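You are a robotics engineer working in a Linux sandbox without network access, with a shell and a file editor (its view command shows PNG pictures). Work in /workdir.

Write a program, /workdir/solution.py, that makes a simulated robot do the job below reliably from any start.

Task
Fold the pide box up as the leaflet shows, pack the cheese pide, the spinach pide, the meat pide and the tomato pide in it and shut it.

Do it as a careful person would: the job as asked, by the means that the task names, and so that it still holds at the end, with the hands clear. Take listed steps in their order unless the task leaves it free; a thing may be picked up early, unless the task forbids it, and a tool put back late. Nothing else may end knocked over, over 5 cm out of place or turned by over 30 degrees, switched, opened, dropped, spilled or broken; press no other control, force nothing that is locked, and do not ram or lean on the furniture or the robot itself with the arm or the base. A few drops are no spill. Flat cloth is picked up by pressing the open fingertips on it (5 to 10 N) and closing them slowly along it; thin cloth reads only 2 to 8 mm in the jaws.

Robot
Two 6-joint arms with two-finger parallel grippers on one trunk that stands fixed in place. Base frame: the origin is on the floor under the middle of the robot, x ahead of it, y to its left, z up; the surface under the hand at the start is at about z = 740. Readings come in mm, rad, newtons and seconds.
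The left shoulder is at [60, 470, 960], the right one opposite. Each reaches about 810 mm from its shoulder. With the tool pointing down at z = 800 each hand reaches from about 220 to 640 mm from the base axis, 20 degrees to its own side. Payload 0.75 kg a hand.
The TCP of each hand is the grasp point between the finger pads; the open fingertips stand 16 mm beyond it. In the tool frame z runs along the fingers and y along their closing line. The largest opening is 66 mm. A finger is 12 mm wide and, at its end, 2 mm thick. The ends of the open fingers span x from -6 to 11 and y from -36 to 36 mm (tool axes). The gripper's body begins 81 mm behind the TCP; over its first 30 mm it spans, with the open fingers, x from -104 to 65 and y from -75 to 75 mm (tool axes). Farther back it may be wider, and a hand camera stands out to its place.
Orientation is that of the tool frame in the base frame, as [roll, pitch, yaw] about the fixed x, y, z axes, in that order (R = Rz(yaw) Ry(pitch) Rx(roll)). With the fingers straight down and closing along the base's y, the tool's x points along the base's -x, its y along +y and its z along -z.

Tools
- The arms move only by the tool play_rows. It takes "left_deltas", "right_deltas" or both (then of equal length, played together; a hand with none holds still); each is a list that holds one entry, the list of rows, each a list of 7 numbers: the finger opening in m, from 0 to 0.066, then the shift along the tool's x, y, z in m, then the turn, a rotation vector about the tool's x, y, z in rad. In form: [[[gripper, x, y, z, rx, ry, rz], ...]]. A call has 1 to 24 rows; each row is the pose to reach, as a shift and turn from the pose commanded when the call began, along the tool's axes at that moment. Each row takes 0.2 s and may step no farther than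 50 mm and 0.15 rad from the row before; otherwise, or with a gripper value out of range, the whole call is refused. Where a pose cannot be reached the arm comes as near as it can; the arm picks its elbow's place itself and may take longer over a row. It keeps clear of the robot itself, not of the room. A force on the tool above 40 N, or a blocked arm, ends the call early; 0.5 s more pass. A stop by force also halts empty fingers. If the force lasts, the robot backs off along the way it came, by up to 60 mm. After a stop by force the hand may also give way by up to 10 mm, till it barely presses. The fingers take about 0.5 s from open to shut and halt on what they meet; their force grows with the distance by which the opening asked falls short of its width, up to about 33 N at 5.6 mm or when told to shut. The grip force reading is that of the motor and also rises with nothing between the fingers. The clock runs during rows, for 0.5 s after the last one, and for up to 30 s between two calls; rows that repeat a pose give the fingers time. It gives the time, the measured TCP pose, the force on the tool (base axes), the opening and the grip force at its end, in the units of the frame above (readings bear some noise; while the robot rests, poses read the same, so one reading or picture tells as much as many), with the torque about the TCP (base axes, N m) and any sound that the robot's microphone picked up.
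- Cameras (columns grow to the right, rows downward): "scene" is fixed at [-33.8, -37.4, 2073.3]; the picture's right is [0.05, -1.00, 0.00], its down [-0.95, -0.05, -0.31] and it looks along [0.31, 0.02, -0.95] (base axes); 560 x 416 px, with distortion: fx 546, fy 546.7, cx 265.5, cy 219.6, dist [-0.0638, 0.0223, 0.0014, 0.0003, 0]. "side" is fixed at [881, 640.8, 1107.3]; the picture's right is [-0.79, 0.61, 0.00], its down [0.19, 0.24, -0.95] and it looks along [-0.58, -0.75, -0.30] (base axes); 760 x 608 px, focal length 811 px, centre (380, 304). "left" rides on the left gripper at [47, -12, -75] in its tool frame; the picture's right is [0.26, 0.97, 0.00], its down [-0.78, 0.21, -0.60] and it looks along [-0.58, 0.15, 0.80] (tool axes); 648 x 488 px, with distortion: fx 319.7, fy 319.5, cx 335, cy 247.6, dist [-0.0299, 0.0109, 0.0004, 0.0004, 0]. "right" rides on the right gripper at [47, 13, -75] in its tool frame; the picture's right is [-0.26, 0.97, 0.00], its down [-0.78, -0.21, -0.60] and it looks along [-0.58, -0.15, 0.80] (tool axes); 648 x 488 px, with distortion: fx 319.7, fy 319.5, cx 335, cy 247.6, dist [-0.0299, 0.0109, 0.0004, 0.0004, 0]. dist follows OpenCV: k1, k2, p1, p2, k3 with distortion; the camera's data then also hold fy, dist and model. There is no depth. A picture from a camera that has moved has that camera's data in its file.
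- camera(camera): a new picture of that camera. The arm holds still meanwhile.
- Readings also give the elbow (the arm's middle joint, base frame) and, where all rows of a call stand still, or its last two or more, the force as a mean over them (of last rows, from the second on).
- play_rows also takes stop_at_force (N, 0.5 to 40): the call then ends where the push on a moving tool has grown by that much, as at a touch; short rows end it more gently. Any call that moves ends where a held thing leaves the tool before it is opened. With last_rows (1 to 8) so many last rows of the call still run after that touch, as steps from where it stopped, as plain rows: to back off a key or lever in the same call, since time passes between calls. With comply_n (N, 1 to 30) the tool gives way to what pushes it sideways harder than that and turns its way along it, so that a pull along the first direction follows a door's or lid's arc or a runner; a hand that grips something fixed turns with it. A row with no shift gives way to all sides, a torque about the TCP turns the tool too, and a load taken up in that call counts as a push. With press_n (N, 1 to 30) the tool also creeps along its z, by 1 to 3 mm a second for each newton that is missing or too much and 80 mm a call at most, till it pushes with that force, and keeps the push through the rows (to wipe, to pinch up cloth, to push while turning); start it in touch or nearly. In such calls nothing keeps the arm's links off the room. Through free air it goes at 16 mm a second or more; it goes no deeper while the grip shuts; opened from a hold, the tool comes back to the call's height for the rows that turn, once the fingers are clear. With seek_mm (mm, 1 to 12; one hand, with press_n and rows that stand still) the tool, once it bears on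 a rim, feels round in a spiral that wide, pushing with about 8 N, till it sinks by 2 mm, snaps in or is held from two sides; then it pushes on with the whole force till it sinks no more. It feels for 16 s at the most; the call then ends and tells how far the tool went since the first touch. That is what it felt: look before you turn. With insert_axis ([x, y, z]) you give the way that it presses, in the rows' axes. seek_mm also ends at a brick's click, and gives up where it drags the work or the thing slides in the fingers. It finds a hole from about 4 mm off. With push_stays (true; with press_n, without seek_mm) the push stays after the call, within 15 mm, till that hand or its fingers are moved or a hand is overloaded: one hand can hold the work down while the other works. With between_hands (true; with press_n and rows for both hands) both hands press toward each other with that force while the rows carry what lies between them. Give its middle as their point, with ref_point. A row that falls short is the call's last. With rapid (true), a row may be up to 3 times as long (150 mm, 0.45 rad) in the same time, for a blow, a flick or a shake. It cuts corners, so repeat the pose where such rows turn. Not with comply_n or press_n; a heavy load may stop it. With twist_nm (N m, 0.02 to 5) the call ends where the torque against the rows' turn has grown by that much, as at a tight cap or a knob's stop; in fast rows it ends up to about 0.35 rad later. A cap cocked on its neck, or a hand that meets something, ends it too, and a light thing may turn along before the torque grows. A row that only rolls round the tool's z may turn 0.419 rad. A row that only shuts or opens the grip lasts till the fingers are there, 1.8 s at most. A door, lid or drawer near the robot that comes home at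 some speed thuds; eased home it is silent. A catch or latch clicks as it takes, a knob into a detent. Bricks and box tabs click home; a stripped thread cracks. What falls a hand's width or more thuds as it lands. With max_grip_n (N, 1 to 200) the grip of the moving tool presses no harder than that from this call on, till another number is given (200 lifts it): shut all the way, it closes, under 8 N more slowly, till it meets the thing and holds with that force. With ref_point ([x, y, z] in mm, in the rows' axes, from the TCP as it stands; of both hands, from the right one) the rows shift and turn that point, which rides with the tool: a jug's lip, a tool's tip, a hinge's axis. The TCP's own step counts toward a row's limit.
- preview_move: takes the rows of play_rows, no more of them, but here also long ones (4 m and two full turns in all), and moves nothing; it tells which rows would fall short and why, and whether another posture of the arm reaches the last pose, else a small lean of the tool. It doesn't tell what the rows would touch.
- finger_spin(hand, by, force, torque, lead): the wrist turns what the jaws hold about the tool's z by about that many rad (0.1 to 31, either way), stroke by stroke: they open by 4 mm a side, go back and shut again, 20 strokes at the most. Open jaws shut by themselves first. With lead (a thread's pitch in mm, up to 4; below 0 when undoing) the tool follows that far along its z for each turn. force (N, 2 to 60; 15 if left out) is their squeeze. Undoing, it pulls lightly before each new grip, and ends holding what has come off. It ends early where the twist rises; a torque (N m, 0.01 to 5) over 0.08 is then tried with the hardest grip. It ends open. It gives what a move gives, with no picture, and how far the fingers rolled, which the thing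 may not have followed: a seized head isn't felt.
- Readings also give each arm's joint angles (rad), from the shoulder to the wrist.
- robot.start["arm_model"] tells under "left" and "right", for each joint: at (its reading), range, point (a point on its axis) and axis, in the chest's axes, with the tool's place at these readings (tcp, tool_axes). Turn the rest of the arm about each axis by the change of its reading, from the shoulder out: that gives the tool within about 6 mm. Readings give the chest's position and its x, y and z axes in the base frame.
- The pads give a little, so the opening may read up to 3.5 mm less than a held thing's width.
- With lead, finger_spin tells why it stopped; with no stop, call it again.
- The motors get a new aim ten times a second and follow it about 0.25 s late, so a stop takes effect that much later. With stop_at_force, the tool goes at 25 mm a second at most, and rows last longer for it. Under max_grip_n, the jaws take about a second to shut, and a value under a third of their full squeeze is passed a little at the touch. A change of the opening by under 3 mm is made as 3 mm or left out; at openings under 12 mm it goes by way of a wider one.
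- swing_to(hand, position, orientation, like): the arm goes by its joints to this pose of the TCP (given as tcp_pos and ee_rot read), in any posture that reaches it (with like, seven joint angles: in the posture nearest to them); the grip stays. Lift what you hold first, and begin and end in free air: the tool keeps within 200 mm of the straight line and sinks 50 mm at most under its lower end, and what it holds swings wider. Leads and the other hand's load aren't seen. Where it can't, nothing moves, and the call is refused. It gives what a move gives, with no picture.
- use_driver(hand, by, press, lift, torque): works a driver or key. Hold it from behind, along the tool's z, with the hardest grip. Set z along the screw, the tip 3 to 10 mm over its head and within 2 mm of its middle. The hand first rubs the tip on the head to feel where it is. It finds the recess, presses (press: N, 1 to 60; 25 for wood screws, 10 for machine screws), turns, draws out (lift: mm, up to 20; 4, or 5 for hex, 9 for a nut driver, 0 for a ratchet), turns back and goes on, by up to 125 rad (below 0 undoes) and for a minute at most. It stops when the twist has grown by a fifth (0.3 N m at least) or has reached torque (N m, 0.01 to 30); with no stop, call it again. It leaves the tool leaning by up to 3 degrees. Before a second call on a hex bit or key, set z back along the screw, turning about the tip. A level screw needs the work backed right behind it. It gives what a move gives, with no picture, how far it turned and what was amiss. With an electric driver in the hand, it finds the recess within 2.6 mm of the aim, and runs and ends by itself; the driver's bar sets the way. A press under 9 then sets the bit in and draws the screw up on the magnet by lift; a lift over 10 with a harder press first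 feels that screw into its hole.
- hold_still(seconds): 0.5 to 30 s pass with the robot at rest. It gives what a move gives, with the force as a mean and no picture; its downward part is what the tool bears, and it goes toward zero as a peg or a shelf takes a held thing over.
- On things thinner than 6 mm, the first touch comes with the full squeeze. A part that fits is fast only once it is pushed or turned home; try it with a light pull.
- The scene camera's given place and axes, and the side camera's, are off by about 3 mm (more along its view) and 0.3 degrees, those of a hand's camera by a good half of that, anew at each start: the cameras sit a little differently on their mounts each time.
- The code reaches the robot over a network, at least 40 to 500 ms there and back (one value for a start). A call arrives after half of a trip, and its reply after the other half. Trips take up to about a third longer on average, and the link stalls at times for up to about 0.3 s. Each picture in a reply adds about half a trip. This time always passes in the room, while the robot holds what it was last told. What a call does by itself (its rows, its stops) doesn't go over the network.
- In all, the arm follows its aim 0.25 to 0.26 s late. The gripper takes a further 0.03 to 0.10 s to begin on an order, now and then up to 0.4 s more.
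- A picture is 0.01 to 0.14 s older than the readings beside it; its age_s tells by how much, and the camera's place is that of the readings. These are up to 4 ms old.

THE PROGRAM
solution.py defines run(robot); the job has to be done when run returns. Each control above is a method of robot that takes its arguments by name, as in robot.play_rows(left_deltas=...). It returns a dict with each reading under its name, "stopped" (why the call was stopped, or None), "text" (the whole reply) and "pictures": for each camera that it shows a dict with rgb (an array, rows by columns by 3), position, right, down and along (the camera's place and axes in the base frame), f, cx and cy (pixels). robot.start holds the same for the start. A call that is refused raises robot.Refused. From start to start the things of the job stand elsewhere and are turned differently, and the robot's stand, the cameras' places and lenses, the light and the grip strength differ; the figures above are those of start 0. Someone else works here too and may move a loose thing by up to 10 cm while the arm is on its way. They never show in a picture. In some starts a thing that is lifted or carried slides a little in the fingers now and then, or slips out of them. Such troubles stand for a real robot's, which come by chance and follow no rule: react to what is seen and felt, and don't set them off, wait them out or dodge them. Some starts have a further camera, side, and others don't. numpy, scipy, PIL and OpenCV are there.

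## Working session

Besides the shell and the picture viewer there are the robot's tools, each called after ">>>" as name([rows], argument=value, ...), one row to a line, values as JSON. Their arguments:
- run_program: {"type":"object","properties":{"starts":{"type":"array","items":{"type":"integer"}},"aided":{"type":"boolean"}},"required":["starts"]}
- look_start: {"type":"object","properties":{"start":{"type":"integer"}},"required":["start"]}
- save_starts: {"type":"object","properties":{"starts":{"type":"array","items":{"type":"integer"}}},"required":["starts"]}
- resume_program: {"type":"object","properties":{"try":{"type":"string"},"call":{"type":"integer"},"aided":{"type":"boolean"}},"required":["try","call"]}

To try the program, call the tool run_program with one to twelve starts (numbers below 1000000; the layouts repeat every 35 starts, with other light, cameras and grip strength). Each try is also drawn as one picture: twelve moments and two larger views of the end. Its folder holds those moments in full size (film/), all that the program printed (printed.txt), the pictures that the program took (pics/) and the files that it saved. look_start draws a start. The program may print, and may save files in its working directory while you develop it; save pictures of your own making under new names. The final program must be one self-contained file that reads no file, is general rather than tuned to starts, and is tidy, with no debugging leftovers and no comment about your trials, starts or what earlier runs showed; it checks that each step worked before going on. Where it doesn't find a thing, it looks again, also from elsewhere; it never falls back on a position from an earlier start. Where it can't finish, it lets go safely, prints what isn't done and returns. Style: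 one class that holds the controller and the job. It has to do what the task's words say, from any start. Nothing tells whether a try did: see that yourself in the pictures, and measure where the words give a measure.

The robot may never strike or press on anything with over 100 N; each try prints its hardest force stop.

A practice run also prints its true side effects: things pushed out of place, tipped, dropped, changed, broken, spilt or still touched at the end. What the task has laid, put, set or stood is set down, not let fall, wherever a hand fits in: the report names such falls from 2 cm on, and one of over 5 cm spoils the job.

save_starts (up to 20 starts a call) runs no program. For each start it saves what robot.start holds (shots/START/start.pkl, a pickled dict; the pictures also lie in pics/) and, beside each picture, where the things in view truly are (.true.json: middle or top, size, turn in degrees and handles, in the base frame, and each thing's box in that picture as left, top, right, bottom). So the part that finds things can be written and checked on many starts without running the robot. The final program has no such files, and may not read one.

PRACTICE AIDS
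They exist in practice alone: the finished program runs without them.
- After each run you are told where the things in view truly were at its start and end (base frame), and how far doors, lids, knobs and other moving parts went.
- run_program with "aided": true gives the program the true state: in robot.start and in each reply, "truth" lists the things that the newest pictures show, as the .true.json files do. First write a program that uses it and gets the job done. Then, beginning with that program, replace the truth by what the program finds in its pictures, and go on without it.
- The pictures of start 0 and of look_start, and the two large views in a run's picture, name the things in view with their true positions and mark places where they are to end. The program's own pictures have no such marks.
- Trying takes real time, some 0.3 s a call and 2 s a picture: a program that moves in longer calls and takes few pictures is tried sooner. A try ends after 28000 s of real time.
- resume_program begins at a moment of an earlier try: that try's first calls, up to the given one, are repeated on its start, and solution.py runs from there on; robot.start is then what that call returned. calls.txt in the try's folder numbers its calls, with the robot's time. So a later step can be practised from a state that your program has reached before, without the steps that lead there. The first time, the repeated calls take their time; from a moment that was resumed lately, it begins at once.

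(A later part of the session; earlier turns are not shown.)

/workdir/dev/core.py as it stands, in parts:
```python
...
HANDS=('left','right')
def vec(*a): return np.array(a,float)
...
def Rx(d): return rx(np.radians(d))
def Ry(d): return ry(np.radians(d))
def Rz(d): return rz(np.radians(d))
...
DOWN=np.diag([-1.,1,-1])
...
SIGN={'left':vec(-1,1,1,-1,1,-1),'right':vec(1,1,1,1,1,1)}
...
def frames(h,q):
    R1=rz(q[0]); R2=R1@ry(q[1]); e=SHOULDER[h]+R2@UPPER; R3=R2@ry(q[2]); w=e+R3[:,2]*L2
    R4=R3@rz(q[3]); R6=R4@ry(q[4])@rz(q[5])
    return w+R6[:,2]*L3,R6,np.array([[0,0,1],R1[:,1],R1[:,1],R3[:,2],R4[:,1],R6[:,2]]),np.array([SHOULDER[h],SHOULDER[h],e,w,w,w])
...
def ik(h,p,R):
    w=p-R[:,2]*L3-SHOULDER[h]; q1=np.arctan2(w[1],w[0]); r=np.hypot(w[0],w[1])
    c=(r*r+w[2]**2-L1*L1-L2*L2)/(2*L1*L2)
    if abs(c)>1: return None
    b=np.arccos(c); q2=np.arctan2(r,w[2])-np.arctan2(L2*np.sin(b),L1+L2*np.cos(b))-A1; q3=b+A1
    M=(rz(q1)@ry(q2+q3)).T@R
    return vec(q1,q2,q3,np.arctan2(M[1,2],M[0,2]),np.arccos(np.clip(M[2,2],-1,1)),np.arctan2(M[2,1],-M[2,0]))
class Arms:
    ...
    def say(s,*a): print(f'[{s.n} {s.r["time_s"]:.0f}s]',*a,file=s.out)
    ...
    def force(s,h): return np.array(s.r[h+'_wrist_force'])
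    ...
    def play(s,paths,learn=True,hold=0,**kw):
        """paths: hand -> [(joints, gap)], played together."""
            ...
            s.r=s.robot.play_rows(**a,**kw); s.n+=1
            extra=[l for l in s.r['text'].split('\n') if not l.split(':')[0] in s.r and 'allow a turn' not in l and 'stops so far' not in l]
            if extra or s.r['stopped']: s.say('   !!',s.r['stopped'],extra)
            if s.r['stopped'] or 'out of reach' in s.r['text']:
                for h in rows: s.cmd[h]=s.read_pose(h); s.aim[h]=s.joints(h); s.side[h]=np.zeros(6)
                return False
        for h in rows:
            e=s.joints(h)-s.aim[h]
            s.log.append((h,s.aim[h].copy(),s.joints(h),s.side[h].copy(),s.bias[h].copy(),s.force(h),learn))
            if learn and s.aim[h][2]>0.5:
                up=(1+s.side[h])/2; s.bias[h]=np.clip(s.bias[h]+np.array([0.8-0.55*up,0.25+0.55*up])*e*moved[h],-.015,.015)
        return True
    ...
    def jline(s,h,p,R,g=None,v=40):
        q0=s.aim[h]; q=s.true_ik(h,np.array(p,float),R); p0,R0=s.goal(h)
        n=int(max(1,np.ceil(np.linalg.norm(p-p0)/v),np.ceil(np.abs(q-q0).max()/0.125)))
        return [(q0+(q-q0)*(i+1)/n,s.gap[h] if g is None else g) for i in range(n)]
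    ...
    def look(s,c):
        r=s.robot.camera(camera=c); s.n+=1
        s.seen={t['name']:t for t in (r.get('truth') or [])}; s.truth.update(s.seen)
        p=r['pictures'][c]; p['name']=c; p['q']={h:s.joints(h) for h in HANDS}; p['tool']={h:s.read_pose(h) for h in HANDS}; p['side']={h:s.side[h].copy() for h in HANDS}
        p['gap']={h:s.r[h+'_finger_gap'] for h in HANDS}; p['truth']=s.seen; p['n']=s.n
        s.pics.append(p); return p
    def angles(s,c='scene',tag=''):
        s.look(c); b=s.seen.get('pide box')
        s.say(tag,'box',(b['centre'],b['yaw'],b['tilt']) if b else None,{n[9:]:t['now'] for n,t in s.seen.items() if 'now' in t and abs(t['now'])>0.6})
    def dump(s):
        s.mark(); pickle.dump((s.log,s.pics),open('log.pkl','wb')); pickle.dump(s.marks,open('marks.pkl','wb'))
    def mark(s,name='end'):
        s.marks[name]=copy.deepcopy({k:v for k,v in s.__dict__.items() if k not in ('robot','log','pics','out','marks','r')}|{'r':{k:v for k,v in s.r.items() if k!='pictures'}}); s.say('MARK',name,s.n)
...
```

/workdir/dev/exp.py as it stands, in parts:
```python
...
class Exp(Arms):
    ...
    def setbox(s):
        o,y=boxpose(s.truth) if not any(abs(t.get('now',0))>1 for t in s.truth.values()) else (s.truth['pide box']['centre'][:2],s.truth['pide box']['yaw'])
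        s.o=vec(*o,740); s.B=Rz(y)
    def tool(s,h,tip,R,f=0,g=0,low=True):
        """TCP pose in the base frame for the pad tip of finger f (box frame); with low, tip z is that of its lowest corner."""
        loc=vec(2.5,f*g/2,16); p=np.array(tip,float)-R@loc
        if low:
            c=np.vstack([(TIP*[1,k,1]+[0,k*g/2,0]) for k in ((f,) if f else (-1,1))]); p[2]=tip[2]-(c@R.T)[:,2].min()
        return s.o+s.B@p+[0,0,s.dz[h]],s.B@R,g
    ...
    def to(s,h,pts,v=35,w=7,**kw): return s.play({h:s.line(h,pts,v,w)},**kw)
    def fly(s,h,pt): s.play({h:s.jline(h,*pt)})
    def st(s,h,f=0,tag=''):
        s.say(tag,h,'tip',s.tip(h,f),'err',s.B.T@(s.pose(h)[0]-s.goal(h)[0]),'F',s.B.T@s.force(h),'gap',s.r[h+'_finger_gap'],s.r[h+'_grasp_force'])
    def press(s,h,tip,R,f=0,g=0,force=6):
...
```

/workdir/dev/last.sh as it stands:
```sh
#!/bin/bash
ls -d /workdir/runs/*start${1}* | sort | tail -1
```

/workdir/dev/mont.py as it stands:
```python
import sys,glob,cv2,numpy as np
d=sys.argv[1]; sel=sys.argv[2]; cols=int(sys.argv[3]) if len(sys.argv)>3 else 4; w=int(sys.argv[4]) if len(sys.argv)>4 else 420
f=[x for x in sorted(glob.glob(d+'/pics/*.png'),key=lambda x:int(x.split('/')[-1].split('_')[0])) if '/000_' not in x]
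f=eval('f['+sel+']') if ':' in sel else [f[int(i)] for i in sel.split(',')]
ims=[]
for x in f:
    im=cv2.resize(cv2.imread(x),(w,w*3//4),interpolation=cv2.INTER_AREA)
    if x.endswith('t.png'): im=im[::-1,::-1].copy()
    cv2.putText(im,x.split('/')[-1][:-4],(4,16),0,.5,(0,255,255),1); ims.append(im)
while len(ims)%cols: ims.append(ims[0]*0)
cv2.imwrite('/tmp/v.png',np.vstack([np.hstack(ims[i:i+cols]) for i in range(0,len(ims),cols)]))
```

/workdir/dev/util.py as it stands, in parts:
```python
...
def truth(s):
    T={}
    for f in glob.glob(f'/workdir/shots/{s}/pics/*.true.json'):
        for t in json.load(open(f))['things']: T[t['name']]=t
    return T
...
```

```bash
cd /workdir; cat $(dev/last.sh)/out.txt
```

```text
[3 6s] press left tip [-40.33  60.26   8.05] err [-0.35  0.26  3.08] F [-1.07  7.65  8.5 ] gap 10.1 0.3
[4 7s] press left tip [-40.03  58.35   7.77] err [-0.12 -1.52  6.77] F [-2.85  8.38 11.8 ] gap 10.6 1.4
[4 7s] dz 2.7737185578719163
[5 7s]  box ([355.0, -24.0, 741.0], 13.0, 0) {}
[8 14s] press right tip [-133.23 -156.04    0.72] err [ 1.89 -0.94 -0.74] F [-2.42 -2.    3.9 ] gap 66.0 0.1
[9 14s] press right tip [-133.34 -155.54    0.52] err [ 1.93 -0.98  2.71] F [ -9.31 -11.68  22.  ] gap 64.9 0.1
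[9 14s] dz -1.2855163002010386
[10 16s]  right tip [-132.43 -142.1     2.08] err [ 2.87 -3.12 -0.35] F [-4.85 -9.75  8.8 ] gap 66.0 0.2
[11 18s]  right tip [-137.13 -136.34   20.3 ] err [-1.85 -1.2  -1.19] F [-0.09 -0.8  -2.6 ] gap 66.0 0.1
[12 18s]  box ([355.0, -26.0, 741.0], 13.0, 0) {}
[13 20s]  right tip [-134.22 -124.52    6.92] err [ 0.82  0.34 -0.45] F [-2.62 -1.54  2.3 ] gap 66.0 0.0
[14 20s]  box ([355.0, -27.0, 741.0], 13.0, 0) {}
[14 20s] MARK under 14
[15 22s] top 50 right tip [-134.31 -108.55   31.42] err [0.71 0.31 0.35] F [-1.28 -1.96 -2.9 ] gap 66.0 0.0
[16 22s]  box ([355.0, -27.0, 741.0], 13.0, 0) {}
[17 25s] back right tip [-133.39 -149.58    9.16] err [1.65 0.25 1.8 ] F [ 2.75  1.2  -3.  ] gap 66.0 0.1
[18 25s]  box ([355.0, -27.0, 741.0], 13.0, 0) {}
[20 29s] top 70 right tip [-134.16  -97.89   38.5 ] err [ 0.66 -0.37  0.44] F [-1.15 -0.96 -2.3 ] gap 66.0 0.1
[21 29s]  box ([355.0, -27.0, 741.0], 13.0, 0) {}
[22 33s] back right tip [-134.35 -149.02    9.33] err [0.51 0.92 1.95] F [ 2.68  2.66 -2.7 ] gap 66.0 0.0
[23 33s]  box ([355.0, -27.0, 741.0], 13.0, 0) {}
[25 37s] top 90 right tip [-134.92  -85.23   39.53] err [ 0.29 -0.58 -1.37] F [-2.62 -1.95  2.7 ] gap 66.0 0.1
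[26 37s]  box ([356.0, -27.0, 741.0], 13.0, 0) {}
[27 41s] back right tip [-133.96 -148.58    9.14] err [0.73 1.28 1.8 ] F [ 3.89  1.25 -3.1 ] gap 66.0 0.0
[28 41s]  box ([356.0, -28.0, 741.0], 13.0, 0) {}
[30 46s] top 110 right tip [-134.82  -72.31   37.76] err [ 0.37 -0.77 -1.35] F [-2.49 -2.29  2.4 ] gap 66.0 0.0
[31 46s]  box ([356.0, -28.0, 741.0], 13.0, 0) {}
[32 49s] back right tip [-135.5  -134.73    6.36] err [-0.5   0.26 -1.05] F [1.36 1.84 1.  ] gap 66.0 0.1
[33 49s]  box ([356.0, -28.0, 741.0], 13.0, 0) {}
[35 54s] top 130 right tip [-134.47  -60.8    31.03] err [ 0.8  -0.87 -1.97] F [-3.28 -2.62  1.8 ] gap 66.0 0.0
[36 54s]  box ([356.0, -28.0, 741.0], 13.0, 0) {}
[37 58s] back right tip [-135.25 -134.26    6.7 ] err [-0.32  0.63 -0.67] F [0.92 0.4  1.5 ] gap 66.0 0.1
[38 58s]  box ([356.0, -28.0, 741.0], 13.0, 0) {}
[40 64s] top 160 right tip [-134.46  -47.86   16.09] err [ 0.5   0.21 -1.23] F [-2.39 -2.73  2.3 ] gap 66.0 0.2
[41 64s]  box ([356.0, -28.0, 741.0], 13.0, 0) {}
[42 68s] back right tip [-135.14 -134.7     6.  ] err [-0.29  0.38 -1.43] F [0.42 0.93 0.7 ] gap 66.0 0.1
[43 68s]  box ([356.0, -28.0, 741.0], 13.0, 0) {}
[46 70s]  box ([356.0, -28.0, 741.0], 13.0, 0) {}
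[47 70s]  box ([356.0, -28.0, 741.0], 13.0, 0) {}
[47 70s] MARK end 47
```

```bash
cd /workdir; cat > /tmp/kp.py <<'E'
import pickle,sys
sys.path.insert(0,'/workdir/dev')
from core import *
np.set_printoptions(precision=3,suppress=True,linewidth=200)
def jac(h,q):
    p,R,ax,pt=frames(h,q); return np.vstack([np.cross(ax,p-pt).T/1000,ax.T])
for r in ['005_start25','005_start26','005_start30']:
  d=pickle.load(open(f'/workdir/runs/{r}/log.pkl','rb'))
  for h in HANDS:
    E=[];T=[]
    for cmd,rd in d:
        c=ik(h,*cmd[h]); q=np.array(rd[h+'_joint angles'])[[0,1,3,4,5,6]]*SIGN[h]
        E.append(q-c); T.append(jac(h,q).T@np.r_[rd[h+'_wrist_force'],rd[h+'_torque']])
    E=np.array(E);T=np.array(T)
    out=[]
    for j in range(6):
        k=np.polyfit(E[:,j],T[:,j],1); out.append((round(k[0],1),round(k[1],2),round(np.std(T[:,j]-np.polyval(k,E[:,j])),2),round(np.std(T[:,j]),2)))
    print(r,h,[tuple(map(float,o)) for o in out])
E
python3 /tmp/kp.py
```

```text
005_start25 left [(37.1, -0.01, 0.25, 0.28), (21.4, 0.05, 0.62, 0.73), (122.7, 0.2, 0.67, 1.21), (7.5, 0.06, 0.12, 0.13), (13.2, -0.02, 0.71, 0.71), (1.0, -0.0, 0.02, 0.02)]
005_start25 right [(25.4, -0.04, 0.3, 0.3), (16.8, 0.01, 0.56, 0.61), (112.4, -0.07, 0.54, 1.14), (1.6, -0.01, 0.13, 0.13), (-10.2, -0.13, 0.62, 0.63), (-0.0, -0.0, 0.02, 0.02)]
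005_start26 left [(13.0, -0.02, 0.29, 0.29), (22.4, 0.12, 0.59, 0.68), (122.9, 0.32, 0.49, 1.16), (4.1, 0.0, 0.15, 0.15), (-22.4, 0.08, 0.58, 0.59), (0.2, 0.0, 0.02, 0.02)]
005_start26 right [(3.9, 0.02, 0.31, 0.31), (19.9, 0.17, 0.52, 0.62), (127.4, 0.12, 0.56, 1.17), (3.1, -0.05, 0.12, 0.13), (20.3, -0.06, 0.64, 0.65), (0.4, 0.01, 0.03, 0.03)]
005_start30 left [(5.9, -0.04, 0.27, 0.28), (19.4, -0.11, 0.52, 0.62), (125.8, -0.63, 0.48, 1.08), (2.1, -0.06, 0.12, 0.12), (-35.5, -0.12, 0.59, 0.62), (0.4, 0.01, 0.03, 0.03)]
005_start30 right [(7.2, -0.03, 0.23, 0.24), (23.3, 0.02, 0.48, 0.58), (126.6, 0.07, 0.48, 0.99), (-5.5, 0.01, 0.12, 0.13), (17.1, -0.15, 0.51, 0.52), (0.4, -0.0, 0.03, 0.03)]
```

```bash
cd /workdir; python3 - <<'E'
s=open('dev/core.py').read()
s=s.replace("s.bias[h].copy(),s.force(h),learn))","s.bias[h].copy(),np.r_[s.force(h),s.r[h+'_torque']],learn,ik(h,*s.cmd[h])))")
open('dev/core.py','w').write(s)
E
cat > solution.py <<'E'
import sys; sys.path.insert(0,'/workdir/dev')
from exp import *
def run(robot):
    a=Exp(robot)
    try:
        L,Rr='left','right'
        RL=Rx(-10)@Rz(-90)@DOWN
        a.fly(L,a.tool(L,[-40,60,120],RL,0,10)); a.press(L,[-40,60,3],RL,0,10,force=8)
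        a.angles('scene'); a.setbox()
        R=Rx(28)@DOWN   # finger -1 is the lower one
        g=50; X=-135
        T=lambda y,z: a.tool(Rr,[X,y,z],R,-1,g)
        a.fly(Rr,T(-152,120)); a.press(Rr,[X,-152,0],R,-1,g,force=3); a.mark('down')
        a.to(Rr,[T(-148,-0.5),T(-134,-0.5)],v=4,learn=False); a.st(Rr,-1); a.angles(Rr)
        a.to(Rr,[T(-134,8),T(-131,20)],v=4,learn=False); a.st(Rr,-1); a.angles(Rr)
        R=Rx(45)@DOWN; g=66
        a.to(Rr,[T(-133,22)],v=4,w=3,learn=False); a.st(Rr,-1); a.angles(Rr)
        a.to(Rr,[T(-137,22),T(-123,8)],v=4,learn=False); a.st(Rr,-1); a.angles(Rr); a.mark('under')
        if a.truth['pide box left front ear']['now']<3: return
        def arc(al,r=38):
            c,s=np.cos(np.radians(al)),np.sin(np.radians(al)); return T(-83.1-r*c-1.5*s,1.45+r*s-1.5*c)
        for top in (50,70,90,110,130,160):
            a.to(Rr,[arc(x) for x in range(20,top+1,10)],v=10,learn=False); a.st(Rr,-1,f'top {top}'); a.angles(Rr)
            a.to(Rr,[arc(x) for x in range(top,19,-10)]+[T(-135,6)],v=10,learn=False); a.st(Rr,-1,'back'); a.angles(Rr)
            a.to(Rr,[T(-125,6)],v=5,learn=False)
        robot.hold_still(seconds=20); a.n+=1; a.angles(Rr); a.angles('side')
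    finally: a.dump()
E
```

```text
(no output)
```

>>> run_program(starts=[25], aided=true)

```text
start 25: the program ran to its end; ended at 24 s after 17 calls; force stops 0; side effects: pide box is still touched; picture: runs/010_start25/film.png
truly, at the start (base frame, mm): pide box middle [354.0, -22.0, 741.0], turned 13.0 degrees; cheese pide middle [562.0, -204.0, 763.0], turned 90.0 degrees; pide box inside top [353.0, -21.0, 743.0], turned 13.0 degrees; spinach pide middle [569.0, -50.0, 762.0], turned 85.0 degrees; meat pide middle [576.0, 103.0, 762.0], turned 89.0 degrees; tomato pide middle [584.0, 257.0, 763.0], turned 84.0 degrees; pide box wall top middle [385.0, -157.0, 741.0], turned to -0.0 degrees (shut 90.0, open 0.0); pide box inner wall middle [392.0, -183.0, 741.0], turned to -0.0 degrees (shut 90.0, open 0.0); pide box front wall middle [379.0, -130.0, 741.0], turned to -0.0 degrees (shut 90.0, open 0.0); pide box left front ear middle [248.0, -163.0, 741.0], turned to -0.0 degrees (shut 90.0, open 0.0); pide box right front ear middle [511.0, -101.0, 741.0], turned to -0.0 degrees (shut 90.0, open 0.0); pide box left side middle [222.0, -53.0, 741.0], turned to 0.0 degrees (shut 90.0, open 0.0); pide box back wall middle [328.0, 86.0, 741.0], turned to -0.0 degrees (shut 90.0, open 0.0); pide box right side middle [486.0, 9.0, 741.0], turned to 0.0 degrees (shut 90.0, open 0.0); pide box lid middle [304.0, 188.0, 741.0], turned to 0.0 degrees (shut 90.0, open 0.0); pide box right back ear middle [460.0, 116.0, 741.0], turned to 0.0 degrees (shut 90.0, open 0.0)
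truly, at the end (base frame, mm): pide box middle [355.0, -25.0, 741.0], turned 13.0 degrees; cheese pide middle [562.0, -204.0, 763.0], turned 90.0 degrees; pide box inside top [354.0, -23.0, 743.0], turned 13.0 degrees; spinach pide middle [570.0, -51.0, 762.0], turned 85.0 degrees; meat pide middle [577.0, 103.0, 762.0], turned 89.0 degrees; tomato pide middle [584.0, 257.0, 763.0], turned 84.0 degrees; pide box left front ear middle [248.0, -165.0, 742.0], turned to 1.8 degrees (shut 90.0, open 0.0); pide box back wall middle [330.0, 83.0, 741.0], turned to 0.1 degrees (shut 90.0, open 0.0); pide box left back ear middle [198.0, 52.0, 742.0], turned to 0.1 degrees (shut 90.0, open 0.0); pide box left side middle [223.0, -55.0, 742.0], turned to 0.1 degrees (shut 90.0, open 0.0); pide box front wall middle [380.0, -133.0, 742.0], turned to -0.0 degrees (shut 90.0, open 0.0); pide box wall top middle [386.0, -159.0, 742.0], turned to -0.0 degrees (shut 90.0, open 0.0); pide box inner wall middle [392.0, -185.0, 742.0], turned to -0.0 degrees (shut 90.0, open 0.0); pide box lid middle [306.0, 186.0, 742.0], turned to -0.1 degrees (shut 90.0, open 0.0); pide box left lid wing middle [183.0, 161.0, 742.0], turned to 0.0 degrees (shut 90.0, open 0.0); pide box right back ear middle [462.0, 113.0, 742.0], turned to 0.1 degrees (shut 90.0, open 0.0)
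truly, parts that move: pide box wall top turns from 90 (shut) to 0 (open) degrees: -0 at the start, -0 to -0 on the way, -0 at the end; pide box inner wall turns from 90 (shut) to 0 (open) degrees: -0 at the start, -0 to -0 on the way, -0 at the end; pide box front wall turns from 90 (shut) to 0 (open) degrees: -0 at the start, -0 to -0 on the way, -0 at the end; pide box left front ear turns from 90 (shut) to 0 (open) degrees: -0 at the start, -0 to 16.2 on the way, 1.8 at the end; pide box right front ear turns from 90 (shut) to 0 (open) degrees: -0 at the start, -0 to -0 on the way, -0 at the end; pide box left side turns from 90 (shut) to 0 (open) degrees: 0 at the start, 0 to 0.1 on the way, 0.1 at the end; pide box back wall turns from 90 (shut) to 0 (open) degrees: -0 at the start, -0 to 0.1 on the way, 0.1 at the end; pide box right side turns from 90 (shut) to 0 (open) degrees: 0 at the start, 0 to 0 on the way, 0 at the end
```

```bash
cd /workdir; cat $(dev/last.sh)/out.txt
```

```text
[3 6s] press left tip [-40.69  60.56   6.26] err [-0.68  0.55  2.66] F [-0.7  5.3  8.6] gap 10.1 0.0
[4 7s] press left tip [-41.17  59.33   6.42] err [-1.2  -0.6   6.81] F [-2.07  6.04 13.1 ] gap 10.1 0.1
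[4 7s] dz 2.814505963765896
[5 7s]  box ([354.0, -23.0, 741.0], 13.0, 0) {}
[8 13s] press right tip [-135.71 -154.84    0.31] err [-0.44 -2.84 -0.7 ] F [-0.3  -1.27  2.6 ] gap 49.9 0.0
[9 14s] press right tip [-134.57 -154.66   -0.23] err [ 0.75 -2.63  2.83] F [-12.76 -12.71  22.8 ] gap 50.1 0.3
[9 14s] dz -1.16661756520557
[9 14s] MARK down 9
[10 16s]  right tip [-133.18 -141.16    1.16] err [ 1.98 -6.51  0.86] F [ -8.77 -14.99  16.7 ] gap 51.1 1.6
[11 16s]  box ([354.0, -24.0, 741.0], 13.0, 0) {}
[12 18s]  right tip [-133.79 -138.91   17.75] err [ 1.41 -6.94 -3.04] F [ -1.48 -10.64  -0.4 ] gap 51.5 3.7
[13 18s]  box ([354.0, -24.0, 741.0], 13.0, 0) {'left front ear': 16.2}
[14 21s]  right tip [-133.74 -132.92   24.01] err [ 1.46 -0.51 -0.31] F [1.21 2.08 1.  ] gap 63.7 0.2
[15 21s]  box ([355.0, -24.0, 741.0], 13.0, 0) {'left front ear': 1.8}
[16 23s]  right tip [-134.75 -122.85   10.13] err [ 0.32 -0.64 -0.1 ] F [-3.18 -1.3   2.6 ] gap 63.7 0.1
[17 23s]  box ([355.0, -25.0, 741.0], 13.0, 0) {'left front ear': 1.8}
[17 23s] MARK under 17
[17 23s] MARK end 17
```

```bash
cd /workdir; cat > solution.py <<'E'
import sys; sys.path.insert(0,'/workdir/dev')
from exp import *
def run(robot):
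    a=Exp(robot,resume=('010_start25','down'))
    try:
        L,Rr='left','right'
        R=Rx(28)@DOWN   # finger -1 is the lower one
        g=50; X=-135
        T=lambda y,z: a.tool(Rr,[X,y,z],R,-1,g)
        a.to(Rr,[T(-148,-0.5),T(-134,-0.5)],v=4,learn=False); a.st(Rr,-1)
        def arc(al,r=38):
            c,s=np.cos(np.radians(al)),np.sin(np.radians(al)); return T(-83.1-r*c-1.5*s,1.45+r*s-1.5*c)
        for al,r in ((15,51),(25,50),(35,48),(45,42)):
            a.to(Rr,[arc(al,r)],v=4,learn=False); a.st(Rr,-1); a.angles(Rr)
        a.mark('under')
        if a.truth['pide box left front ear']['now']<20: return
        for top in (50,70,90,110,130,160):
            a.to(Rr,[arc(x) for x in range(40 if top==50 else 20,top+1,10)],v=10,learn=False); a.st(Rr,-1,f'top {top}'); a.angles(Rr)
            a.to(Rr,[arc(x) for x in range(top,19,-10)]+[T(-130,6)],v=10,learn=False); a.st(Rr,-1,'back'); a.angles(Rr)
        robot.hold_still(seconds=20); a.n+=1; a.angles(Rr); a.angles('side')
    finally: a.dump()
E
```

```text
(no output)
```

>>> resume_program(try="010_start25", call=9, aided=true)

```text
start 25: the program ran to its end; ended at 85 s after 36 calls; force stops 0; side effects: pide box is still touched; pide box left front ear is still touched; picture: runs/011_start25/film.png
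truly, at the start (base frame, mm): pide box middle [354.0, -22.0, 741.0], turned 13.0 degrees; cheese pide middle [562.0, -204.0, 763.0], turned 90.0 degrees; pide box inside top [353.0, -21.0, 743.0], turned 13.0 degrees; spinach pide middle [569.0, -50.0, 762.0], turned 85.0 degrees; meat pide middle [576.0, 103.0, 762.0], turned 89.0 degrees; tomato pide middle [584.0, 257.0, 763.0], turned 84.0 degrees; pide box wall top middle [385.0, -157.0, 741.0], turned to -0.0 degrees (shut 90.0, open 0.0); pide box inner wall middle [392.0, -183.0, 741.0], turned to -0.0 degrees (shut 90.0, open 0.0); pide box front wall middle [379.0, -130.0, 741.0], turned to -0.0 degrees (shut 90.0, open 0.0); pide box left front ear middle [248.0, -163.0, 741.0], turned to -0.0 degrees (shut 90.0, open 0.0); pide box right front ear middle [511.0, -101.0, 741.0], turned to -0.0 degrees (shut 90.0, open 0.0); pide box left side middle [222.0, -53.0, 741.0], turned to 0.0 degrees (shut 90.0, open 0.0); pide box back wall middle [328.0, 86.0, 741.0], turned to -0.0 degrees (shut 90.0, open 0.0); pide box right side middle [486.0, 9.0, 741.0], turned to 0.0 degrees (shut 90.0, open 0.0); pide box lid middle [304.0, 188.0, 741.0], turned to 0.0 degrees (shut 90.0, open 0.0); pide box right back ear middle [460.0, 116.0, 741.0], turned to 0.0 degrees (shut 90.0, open 0.0)
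truly, at the end (base frame, mm): pide box middle [357.0, -26.0, 741.0], turned 10.0 degrees; cheese pide middle [562.0, -204.0, 763.0], turned 90.0 degrees; pide box inside top [357.0, -24.0, 743.0], turned 10.0 degrees; spinach pide middle [570.0, -51.0, 762.0], turned 85.0 degrees; meat pide middle [577.0, 103.0, 762.0], turned 89.0 degrees; tomato pide middle [584.0, 257.0, 763.0], turned 84.0 degrees; pide box left front ear middle [244.0, -161.0, 742.0], turned to 0.2 degrees (shut 90.0, open 0.0); pide box back wall middle [337.0, 83.0, 741.0], turned to 0.1 degrees (shut 90.0, open 0.0); pide box left back ear middle [204.0, 58.0, 742.0], turned to 0.1 degrees (shut 90.0, open 0.0); pide box left side middle [224.0, -51.0, 742.0], turned to 0.1 degrees (shut 90.0, open 0.0); pide box front wall middle [377.0, -135.0, 742.0], turned to 0.1 degrees (shut 90.0, open 0.0); pide box wall top middle [382.0, -162.0, 742.0], turned to -0.0 degrees (shut 90.0, open 0.0); pide box inner wall middle [387.0, -188.0, 742.0], turned to -0.0 degrees (shut 90.0, open 0.0); pide box lid middle [318.0, 187.0, 742.0], turned to -0.1 degrees (shut 90.0, open 0.0); pide box left lid wing middle [194.0, 167.0, 742.0], turned to 0.0 degrees (shut 90.0, open 0.0); pide box right back ear middle [471.0, 107.0, 742.0], turned to 0.1 degrees (shut 90.0, open 0.0)
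truly, parts that move: pide box wall top turns from 90 (shut) to 0 (open) degrees: -0 at the start, -0 to -0 on the way, -0 at the end; pide box inner wall turns from 90 (shut) to 0 (open) degrees: -0 at the start, -0 to -0 on the way, -0 at the end; pide box front wall turns from 90 (shut) to 0 (open) degrees: -0 at the start, -0 to 0.2 on the way, 0.1 at the end; pide box left front ear turns from 90 (shut) to 0 (open) degrees: -0 at the start, -0 to 24.6 on the way, 0.2 at the end; pide box right front ear turns from 90 (shut) to 0 (open) degrees: -0 at the start, -0 to -0 on the way, -0 at the end; pide box left side turns from 90 (shut) to 0 (open) degrees: 0 at the start, 0 to 0.2 on the way, 0.1 at the end; pide box back wall turns from 90 (shut) to 0 (open) degrees: -0 at the start, -0 to 0.1 on the way, 0.1 at the end; pide box right side turns from 90 (shut) to 0 (open) degrees: 0 at the start, 0 to 0 on the way, 0 at the end
```

```bash
cd /workdir; cat $(dev/last.sh)/out.txt; cat runs/010_start25/calls.txt | cut -c1-150 | head -12
```

```text
[10 16s]  right tip [-133.25 -140.72    1.25] err [ 2.01 -6.16  0.99] F [ -9.07 -16.66  16.3 ] gap 51.1 2.2
[11 17s]  right tip [-133.41 -140.26   10.84] err [ 1.86 -6.32 -3.14] F [ -1.72 -11.21  -1.9 ] gap 51.8 3.9
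[12 17s]  box ([354.0, -24.0, 741.0], 13.0, 0) {'left front ear': 8.9}
[13 19s]  right tip [-133.68 -137.86   19.22] err [ 1.58 -7.45 -2.79] F [ -2.47 -13.08   0.5 ] gap 52.0 4.2
[14 19s]  box ([355.0, -24.0, 741.0], 13.0, 0) {'left front ear': 17.4}
[15 21s]  right tip [-132.98 -135.35   24.88] err [  2.25 -10.6   -3.52] F [ -4.69 -17.28   3.  ] gap 52.4 6.0
[16 21s]  box ([355.0, -24.0, 741.0], 13.0, 0) {'left front ear': 23.4}
[17 23s]  right tip [-134.22 -131.37   26.14] err [  1.25 -15.28  -4.48] F [-10.09 -26.7   11.5 ] gap 53.6 8.4
[18 23s]  box ([356.0, -23.0, 741.0], 12.0, 0) {'left front ear': 24.6}
[18 23s] MARK under 18
[19 25s] top 50 right tip [-134.77 -127.74   24.9 ] err [  0.91 -16.59  -5.17] F [ -7.91 -28.75   7.6 ] gap 54.1 8.7
[20 25s]  box ([357.0, -21.0, 741.0], 10.0, 0) {'left front ear': 23.1}
[21 27s] back right tip [-132.55 -130.38    7.47] err [ 2.45 -0.3   0.53] F [1.76 0.51 0.7 ] gap 50.1 0.0
[22 27s]  box ([357.0, -23.0, 741.0], 10.0, 0) {'left front ear': 3.1}
[23 30s] top 70 right tip [-134.8   -99.42   37.87] err [ 0.25 -1.75  0.24] F [-0.84 -0.93 -3.  ] gap 50.1 0.1
[24 30s]  box ([357.0, -23.0, 741.0], 10.0, 0) {'left front ear': 6.5}
[25 33s] back right tip [-132.48 -130.13    7.67] err [ 2.52 -0.11  0.77] F [1.44 0.89 0.7 ] gap 50.1 0.1
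[26 33s]  box ([357.0, -24.0, 741.0], 10.0, 0) {'left front ear': 2.9}
[27 36s] top 90 right tip [-135.48  -85.36   39.56] err [-0.4  -0.62 -0.87] F [-2.56 -2.99  1.  ] gap 50.1 0.0
[28 36s]  box ([357.0, -24.0, 741.0], 10.0, 0) {'left front ear': 6.5}
[29 39s] back right tip [-132.74 -130.86    6.69] err [ 2.44 -0.73 -0.29] F [-0.18  0.56  1.6 ] gap 50.1 0.0
[30 39s]  box ([357.0, -24.0, 741.0], 10.0, 0) {'left front ear': 2.6}
[31 42s] top 110 right tip [-135.05  -73.32   37.98] err [-0.09 -1.63 -0.68] F [-2.35 -3.45  0.3 ] gap 50.1 0.0
[32 42s]  box ([357.0, -24.0, 741.0], 10.0, 0) {'left front ear': 6.6}
[33 46s] back right tip [-131.86 -130.68    7.22] err [ 3.29 -0.63  0.29] F [0.33 0.54 0.6 ] gap 50.1 0.1
[34 46s]  box ([357.0, -25.0, 741.0], 10.0, 0) {'left front ear': 2.6}
[35 50s] top 130 right tip [-134.47  -62.57   31.65] err [ 0.5  -2.55 -0.87] F [-2.68 -2.66  0.8 ] gap 50.1 0.0
[36 50s]  box ([357.0, -25.0, 741.0], 10.0, 0) {'left front ear': 6.6}
[37 54s] back right tip [-133.48 -130.69    7.06] err [ 1.66 -0.67  0.14] F [1.44 1.3  2.2 ] gap 50.1 0.1
[38 54s]  box ([357.0, -25.0, 741.0], 10.0, 0) {'left front ear': 3.0}
[39 58s] top 160 right tip [-134.91  -50.28   14.99] err [ 0.11 -2.02 -1.97] F [-2.43 -3.33  2.1 ] gap 50.1 0.1
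[40 58s]  box ([357.0, -25.0, 741.0], 10.0, 0) {'left front ear': 6.6}
[41 63s] back right tip [-131.24 -131.18    7.1 ] err [ 3.73 -1.04  0.14] F [1.05 1.4  2.3 ] gap 50.1 0.1
[42 63s]  box ([357.0, -26.0, 741.0], 10.0, 0) {'left front ear': 2.7}
[44 63s]  box ([357.0, -26.0, 741.0], 10.0, 0) {}
[45 63s]  box ([357.0, -26.0, 741.0], 10.0, 0) {}
[45 63s] MARK end 45
1 2.5 s play_rows
2 4.5 s play_rows
3 5.6 s play_rows
4 6.6 s play_rows
5 6.8 s camera
6 9.6 s play_rows
7 11.7 s play_rows
8 12.9 s play_rows
9 13.9 s play_rows
10 15.9 s play_rows
11 16.1 s camera
12 18.4 s play_rows
```

```bash
cd /workdir; cat > solution.py <<'E'
import sys; sys.path.insert(0,'/workdir/dev')
from exp import *
def run(robot):
    a=Exp(robot,resume=('010_start25','down'))
    try:
        L,Rr='left','right'
        R=Rx(28)@DOWN   # finger -1 is the lower one
        g=50; X=-135
        T=lambda y,z: a.tool(Rr,[X,y,z],R,-1,g)
        a.to(Rr,[T(-148,-0.5),T(-135,-0.5)],v=4,learn=False); a.st(Rr,-1)
        def arc(al,r=38):
            c,s=np.cos(np.radians(al)),np.sin(np.radians(al)); return T(-83.1-r*c-1.5*s,1.45+r*s-1.5*c)
        a.to(Rr,[arc(15,53),arc(25,54),arc(35,54),arc(45,55)],v=4,learn=False); a.st(Rr,-1); a.angles(Rr)
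        a.to(Rr,[arc(45,68),arc(20,70),T(-150,4)],v=8,learn=False); a.st(Rr,-1); a.angles(Rr)
        a.to(Rr,[T(-125,4)],v=8,learn=False)
        a.mark('under')
        if a.truth['pide box left front ear']['now']<10: return
        for top in (70,90,110,130,160):
            a.to(Rr,[arc(x) for x in range(20,top+1,10)],v=10,learn=False); a.st(Rr,-1,f'top {top}'); a.angles(Rr)
            a.to(Rr,[arc(x) for x in range(top,19,-10)],v=10,learn=False); a.st(Rr,-1,'back'); a.angles(Rr)
        robot.hold_still(seconds=20); a.n+=1; a.angles(Rr); a.angles('side')
    finally: a.dump()
E
```

```text
(no output)
```

>>> resume_program(try="010_start25", call=9, aided=true)

```text
start 25: the program ran to its end; ended at 25 s after 6 calls; force stops 0; side effects: pide box is still touched; pide box left front ear is still touched; picture: runs/012_start25/film.png
truly, at the start (base frame, mm): pide box middle [354.0, -22.0, 741.0], turned 13.0 degrees; cheese pide middle [562.0, -204.0, 763.0], turned 90.0 degrees; pide box inside top [353.0, -21.0, 743.0], turned 13.0 degrees; spinach pide middle [569.0, -50.0, 762.0], turned 85.0 degrees; meat pide middle [576.0, 103.0, 762.0], turned 89.0 degrees; tomato pide middle [584.0, 257.0, 763.0], turned 84.0 degrees; pide box wall top middle [385.0, -157.0, 741.0], turned to -0.0 degrees (shut 90.0, open 0.0); pide box inner wall middle [392.0, -183.0, 741.0], turned to -0.0 degrees (shut 90.0, open 0.0); pide box front wall middle [379.0, -130.0, 741.0], turned to -0.0 degrees (shut 90.0, open 0.0); pide box left front ear middle [248.0, -163.0, 741.0], turned to -0.0 degrees (shut 90.0, open 0.0); pide box right front ear middle [511.0, -101.0, 741.0], turned to -0.0 degrees (shut 90.0, open 0.0); pide box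 left side middle [222.0, -53.0, 741.0], turned to 0.0 degrees (shut 90.0, open 0.0); pide box back wall middle [328.0, 86.0, 741.0], turned to -0.0 degrees (shut 90.0, open 0.0); pide box right side middle [486.0, 9.0, 741.0], turned to 0.0 degrees (shut 90.0, open 0.0); pide box lid middle [304.0, 188.0, 741.0], turned to 0.0 degrees (shut 90.0, open 0.0); pide box right back ear middle [460.0, 116.0, 741.0], turned to 0.0 degrees (shut 90.0, open 0.0)
truly, at the end (base frame, mm): pide box middle [355.0, -24.0, 741.0], turned 13.0 degrees; cheese pide middle [563.0, -204.0, 763.0], turned 90.0 degrees; pide box inside top [355.0, -22.0, 743.0], turned 13.0 degrees; spinach pide middle [570.0, -51.0, 762.0], turned 85.0 degrees; meat pide middle [577.0, 103.0, 762.0], turned 89.0 degrees; tomato pide middle [584.0, 257.0, 763.0], turned 84.0 degrees; pide box left front ear middle [248.0, -164.0, 742.0], turned to 0.6 degrees (shut 90.0, open 0.0); pide box back wall middle [330.0, 84.0, 741.0], turned to 0.1 degrees (shut 90.0, open 0.0); pide box left back ear middle [199.0, 53.0, 742.0], turned to 0.1 degrees (shut 90.0, open 0.0); pide box left side middle [223.0, -54.0, 742.0], turned to 0.3 degrees (shut 90.0, open 0.0); pide box wall top middle [386.0, -159.0, 742.0], turned to -0.0 degrees (shut 90.0, open 0.0); pide box front wall middle [380.0, -132.0, 742.0], turned to -0.0 degrees (shut 90.0, open 0.0); pide box inner wall middle [392.0, -185.0, 742.0], turned to -0.0 degrees (shut 90.0, open 0.0); pide box lid middle [307.0, 187.0, 742.0], turned to -0.1 degrees (shut 90.0, open 0.0); pide box left lid wing middle [184.0, 162.0, 742.0], turned to 0.0 degrees (shut 90.0, open 0.0); pide box right back ear middle [463.0, 114.0, 742.0], turned to 0.1 degrees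 (shut 90.0, open 0.0)
truly, parts that move: pide box wall top turns from 90 (shut) to 0 (open) degrees: -0 at the start, -0 to -0 on the way, -0 at the end; pide box inner wall turns from 90 (shut) to 0 (open) degrees: -0 at the start, -0 to -0 on the way, -0 at the end; pide box front wall turns from 90 (shut) to 0 (open) degrees: -0 at the start, -0 to -0 on the way, -0 at the end; pide box left front ear turns from 90 (shut) to 0 (open) degrees: -0 at the start, -0 to 3.6 on the way, 0.6 at the end; pide box right front ear turns from 90 (shut) to 0 (open) degrees: -0 at the start, -0 to -0 on the way, -0 at the end; pide box left side turns from 90 (shut) to 0 (open) degrees: 0 at the start, 0 to 0.3 on the way, 0.3 at the end; pide box back wall turns from 90 (shut) to 0 (open) degrees: -0 at the start, -0 to 0.1 on the way, 0.1 at the end; pide box right side turns from 90 (shut) to 0 (open) degrees: 0 at the start, 0 to 0 on the way, 0 at the end
```

```bash
cd /workdir; cat $(dev/last.sh)/out.txt
```

```text
[10 16s]  right tip [-133.9  -141.94    0.85] err [ 1.48 -6.44  0.48] F [ -7.84 -17.57  18.5 ] gap 50.8 1.9
[11 19s]  right tip [-134.28 -123.34   40.14] err [ 0.68 -0.11 -0.23] F [-0.88 -1.54 -3.  ] gap 49.9 0.1
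[12 19s]  box ([355.0, -24.0, 741.0], 13.0, 0) {'left front ear': 3.6}
[13 22s]  right tip [-134.51 -151.35    5.03] err [ 0.58 -1.27 -0.01] F [-0.92  0.01  2.2 ] gap 49.9 0.1
[14 22s]  box ([355.0, -25.0, 741.0], 13.0, 0) {'left front ear': 3.6}
[15 25s] MARK under 15
[15 25s] MARK end 15
```

```bash
cd /workdir; cat > solution.py <<'E'
import sys; sys.path.insert(0,'/workdir/dev')
from exp import *
def run(robot):
    a=Exp(robot)
    try:
        L,Rr='left','right'
        # right camera looks at the left fingers
        C=np.array([(-.2559,.9667,0),(-.7756,-.2056,-.5968),(-.577,-.1524,.8024)]).T; c=vec(47.1,12.3,-76.4)
        R=Rx(65)@DOWN
        a.play({L:a.jline(L,vec(340,200,900),DOWN,30)})
        a.play({Rr:a.jline(Rr,vec(340,-80,880),R,66)})
        tgt=vec(340,-80,880)+R@(c+C@vec(0,-0.45,1)*135)
        a.say(tgt)
        for y in (0,-90,-180):
            a.play({L:a.jline(L,tgt*[1,0,1]+[0,-15,8],Rx(-10)@Rz(y)@DOWN,30)}); a.look(Rr); a.look('side')
        a.play({L:a.jline(L,vec(340,250,900),DOWN,30)})
        for x,y,z in ((470,-60,960),(470,40,900)):
            a.play({Rr:a.jline(Rr,vec(x,y,z),Rz(15)@Ry(-25)@DOWN,66)}); a.look(Rr)
    finally: a.dump()
E
```

```text
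(no output)
```

>>> run_program(starts=[25], aided=true)

```text
start 25: the program ran to its end; ended at 29 s after 16 calls; force stops 0; side effects: none; picture: runs/013_start25/film.png
truly, at the start (base frame, mm): pide box middle [354.0, -22.0, 741.0], turned 13.0 degrees; cheese pide middle [562.0, -204.0, 763.0], turned 90.0 degrees; pide box inside top [353.0, -21.0, 743.0], turned 13.0 degrees; spinach pide middle [569.0, -50.0, 762.0], turned 85.0 degrees; meat pide middle [576.0, 103.0, 762.0], turned 89.0 degrees; tomato pide middle [584.0, 257.0, 763.0], turned 84.0 degrees; pide box wall top middle [385.0, -157.0, 741.0], turned to -0.0 degrees (shut 90.0, open 0.0); pide box inner wall middle [392.0, -183.0, 741.0], turned to -0.0 degrees (shut 90.0, open 0.0); pide box front wall middle [379.0, -130.0, 741.0], turned to -0.0 degrees (shut 90.0, open 0.0); pide box left front ear middle [248.0, -163.0, 741.0], turned to -0.0 degrees (shut 90.0, open 0.0); pide box right front ear middle [511.0, -101.0, 741.0], turned to -0.0 degrees (shut 90.0, open 0.0); pide box left side middle [222.0, -53.0, 741.0], turned to 0.0 degrees (shut 90.0, open 0.0); pide box back wall middle [328.0, 86.0, 741.0], turned to -0.0 degrees (shut 90.0, open 0.0); pide box right side middle [486.0, 9.0, 741.0], turned to 0.0 degrees (shut 90.0, open 0.0); pide box lid middle [304.0, 188.0, 741.0], turned to 0.0 degrees (shut 90.0, open 0.0); pide box right back ear middle [460.0, 116.0, 741.0], turned to 0.0 degrees (shut 90.0, open 0.0)
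truly, at the end (base frame, mm): pide box middle [354.0, -22.0, 741.0], turned 13.0 degrees; cheese pide middle [562.0, -204.0, 763.0], turned 90.0 degrees; pide box inside top [353.0, -21.0, 743.0], turned 13.0 degrees; spinach pide middle [569.0, -50.0, 762.0], turned 85.0 degrees; meat pide middle [576.0, 103.0, 762.0], turned 89.0 degrees; tomato pide middle [584.0, 257.0, 763.0], turned 84.0 degrees; pide box right side middle [486.0, 9.0, 741.0], turned to 0.0 degrees (shut 90.0, open 0.0); pide box lid flap middle [281.0, 287.0, 741.0], turned to 0.0 degrees (shut 90.0, open 0.0); pide box lid middle [304.0, 188.0, 741.0], turned to 0.0 degrees (shut 90.0, open 0.0); pide box right back ear middle [460.0, 116.0, 741.0], turned to 0.0 degrees (shut 90.0, open 0.0); pide box right lid wing middle [426.0, 220.0, 741.0], turned to 0.0 degrees (shut 90.0, open 0.0); pide board middle [573.0, 26.0, 746.0], turned 87.0 degrees; pide box back wall middle [328.0, 86.0, 741.0], turned to -0.0 degrees (shut 90.0, open 0.0); pide box right front ear middle [511.0, -101.0, 741.0], turned to -0.0 degrees (shut 90.0, open 0.0); pide box left lid wing middle [181.0, 163.0, 741.0], turned to 0.0 degrees (shut 90.0, open 0.0); pide box front wall middle [379.0, -130.0, 741.0], turned to -0.0 degrees (shut 90.0, open 0.0)
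truly, parts that move: pide box wall top turns from 90 (shut) to 0 (open) degrees: -0 at the start, -0 to -0 on the way, -0 at the end; pide box inner wall turns from 90 (shut) to 0 (open) degrees: -0 at the start, -0 to -0 on the way, -0 at the end; pide box front wall turns from 90 (shut) to 0 (open) degrees: -0 at the start, -0 to -0 on the way, -0 at the end; pide box left front ear turns from 90 (shut) to 0 (open) degrees: -0 at the start, -0 to -0 on the way, -0 at the end; pide box right front ear turns from 90 (shut) to 0 (open) degrees: -0 at the start, -0 to -0 on the way, -0 at the end; pide box left side turns from 90 (shut) to 0 (open) degrees: 0 at the start, 0 to 0 on the way, 0 at the end; pide box back wall turns from 90 (shut) to 0 (open) degrees: -0 at the start, -0 to -0 on the way, -0 at the end; pide box right side turns from 90 (shut) to 0 (open) degrees: 0 at the start, 0 to 0 on the way, 0 at the end
```

```bash
cd /workdir; cat $(dev/last.sh)/out.txt;  python3 dev/mont.py $(dev/last.sh) : 4 480
```

```text
[2 6s] [323.68 -16.43 855.01]
[16 29s] MARK end 16
```

View /tmp/v.png

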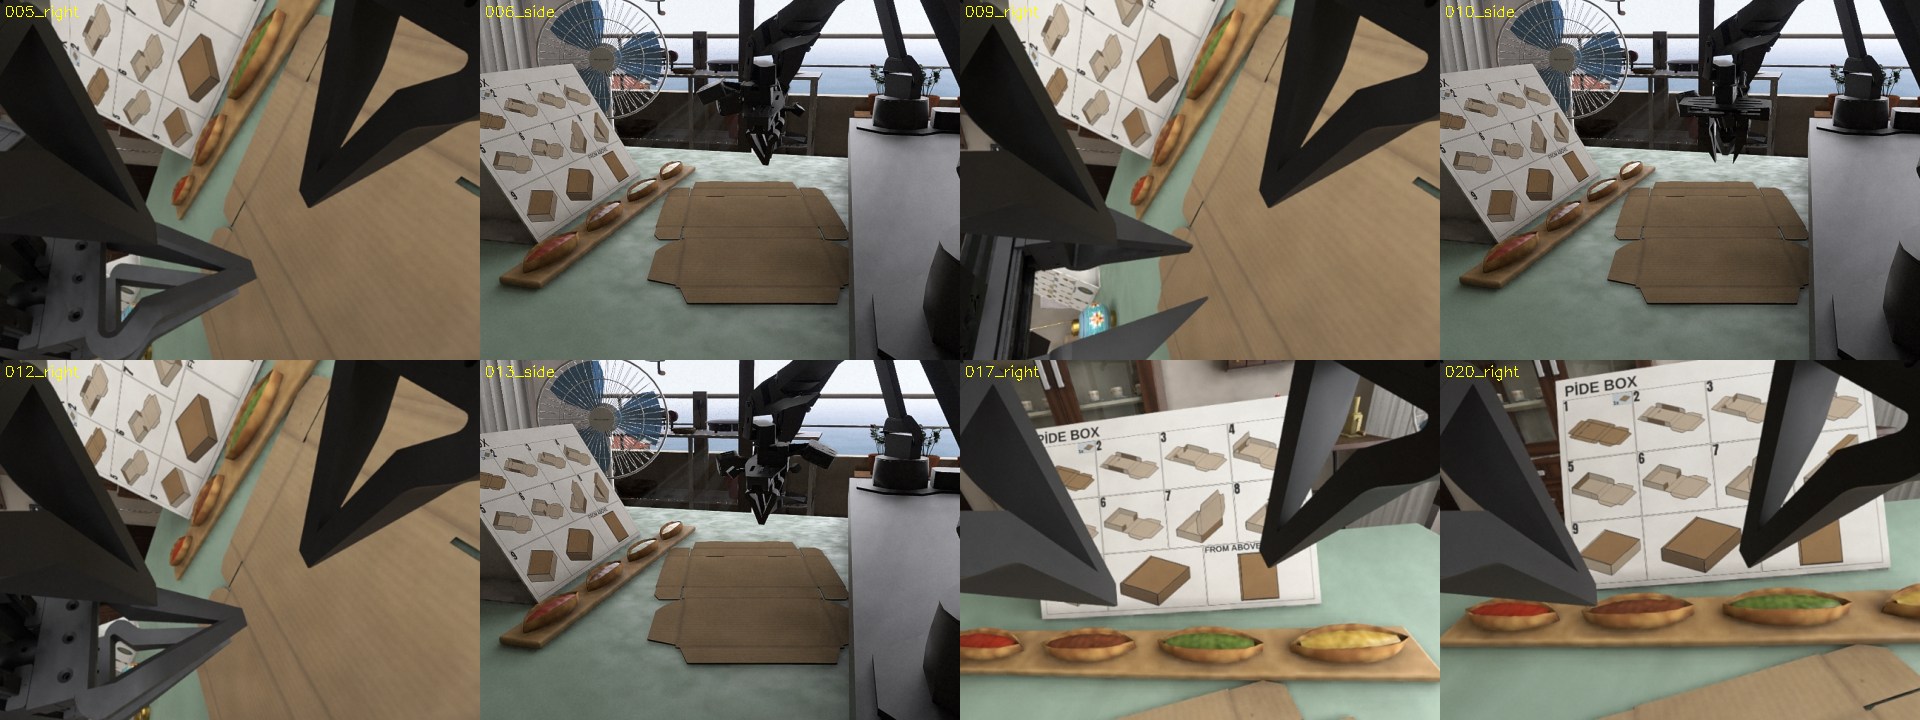

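```bash
cd /workdir/runs/013_start25/pics; python3 -c "
import cv2,numpy as np
L=lambda n:cv2.imread(n)[::-1,::-1]
g=lambda im:(255*(im/255.)**0.6).astype('uint8')
a=g(L('005_right.png'))[260:488,0:400]; b=g(L('009_right.png'))[260:488,0:400]; c=g(L('012_right.png'))[260:488,0:400]
top=np.hstack([cv2.resize(x,(600,342),interpolation=cv2.INTER_CUBIC) for x in (a,b,c)])
d=L('017_right.png')[50:350,90:520]; e=L('020_right.png')[0:300,150:620]
bot=np.hstack([cv2.resize(x,None,fx=2,fy=2,interpolation=cv2.INTER_CUBIC) for x in (d,e)])
cv2.imwrite('/tmp/v.png',np.vstack([top,bot]))
"
```

```text
(no output)
```

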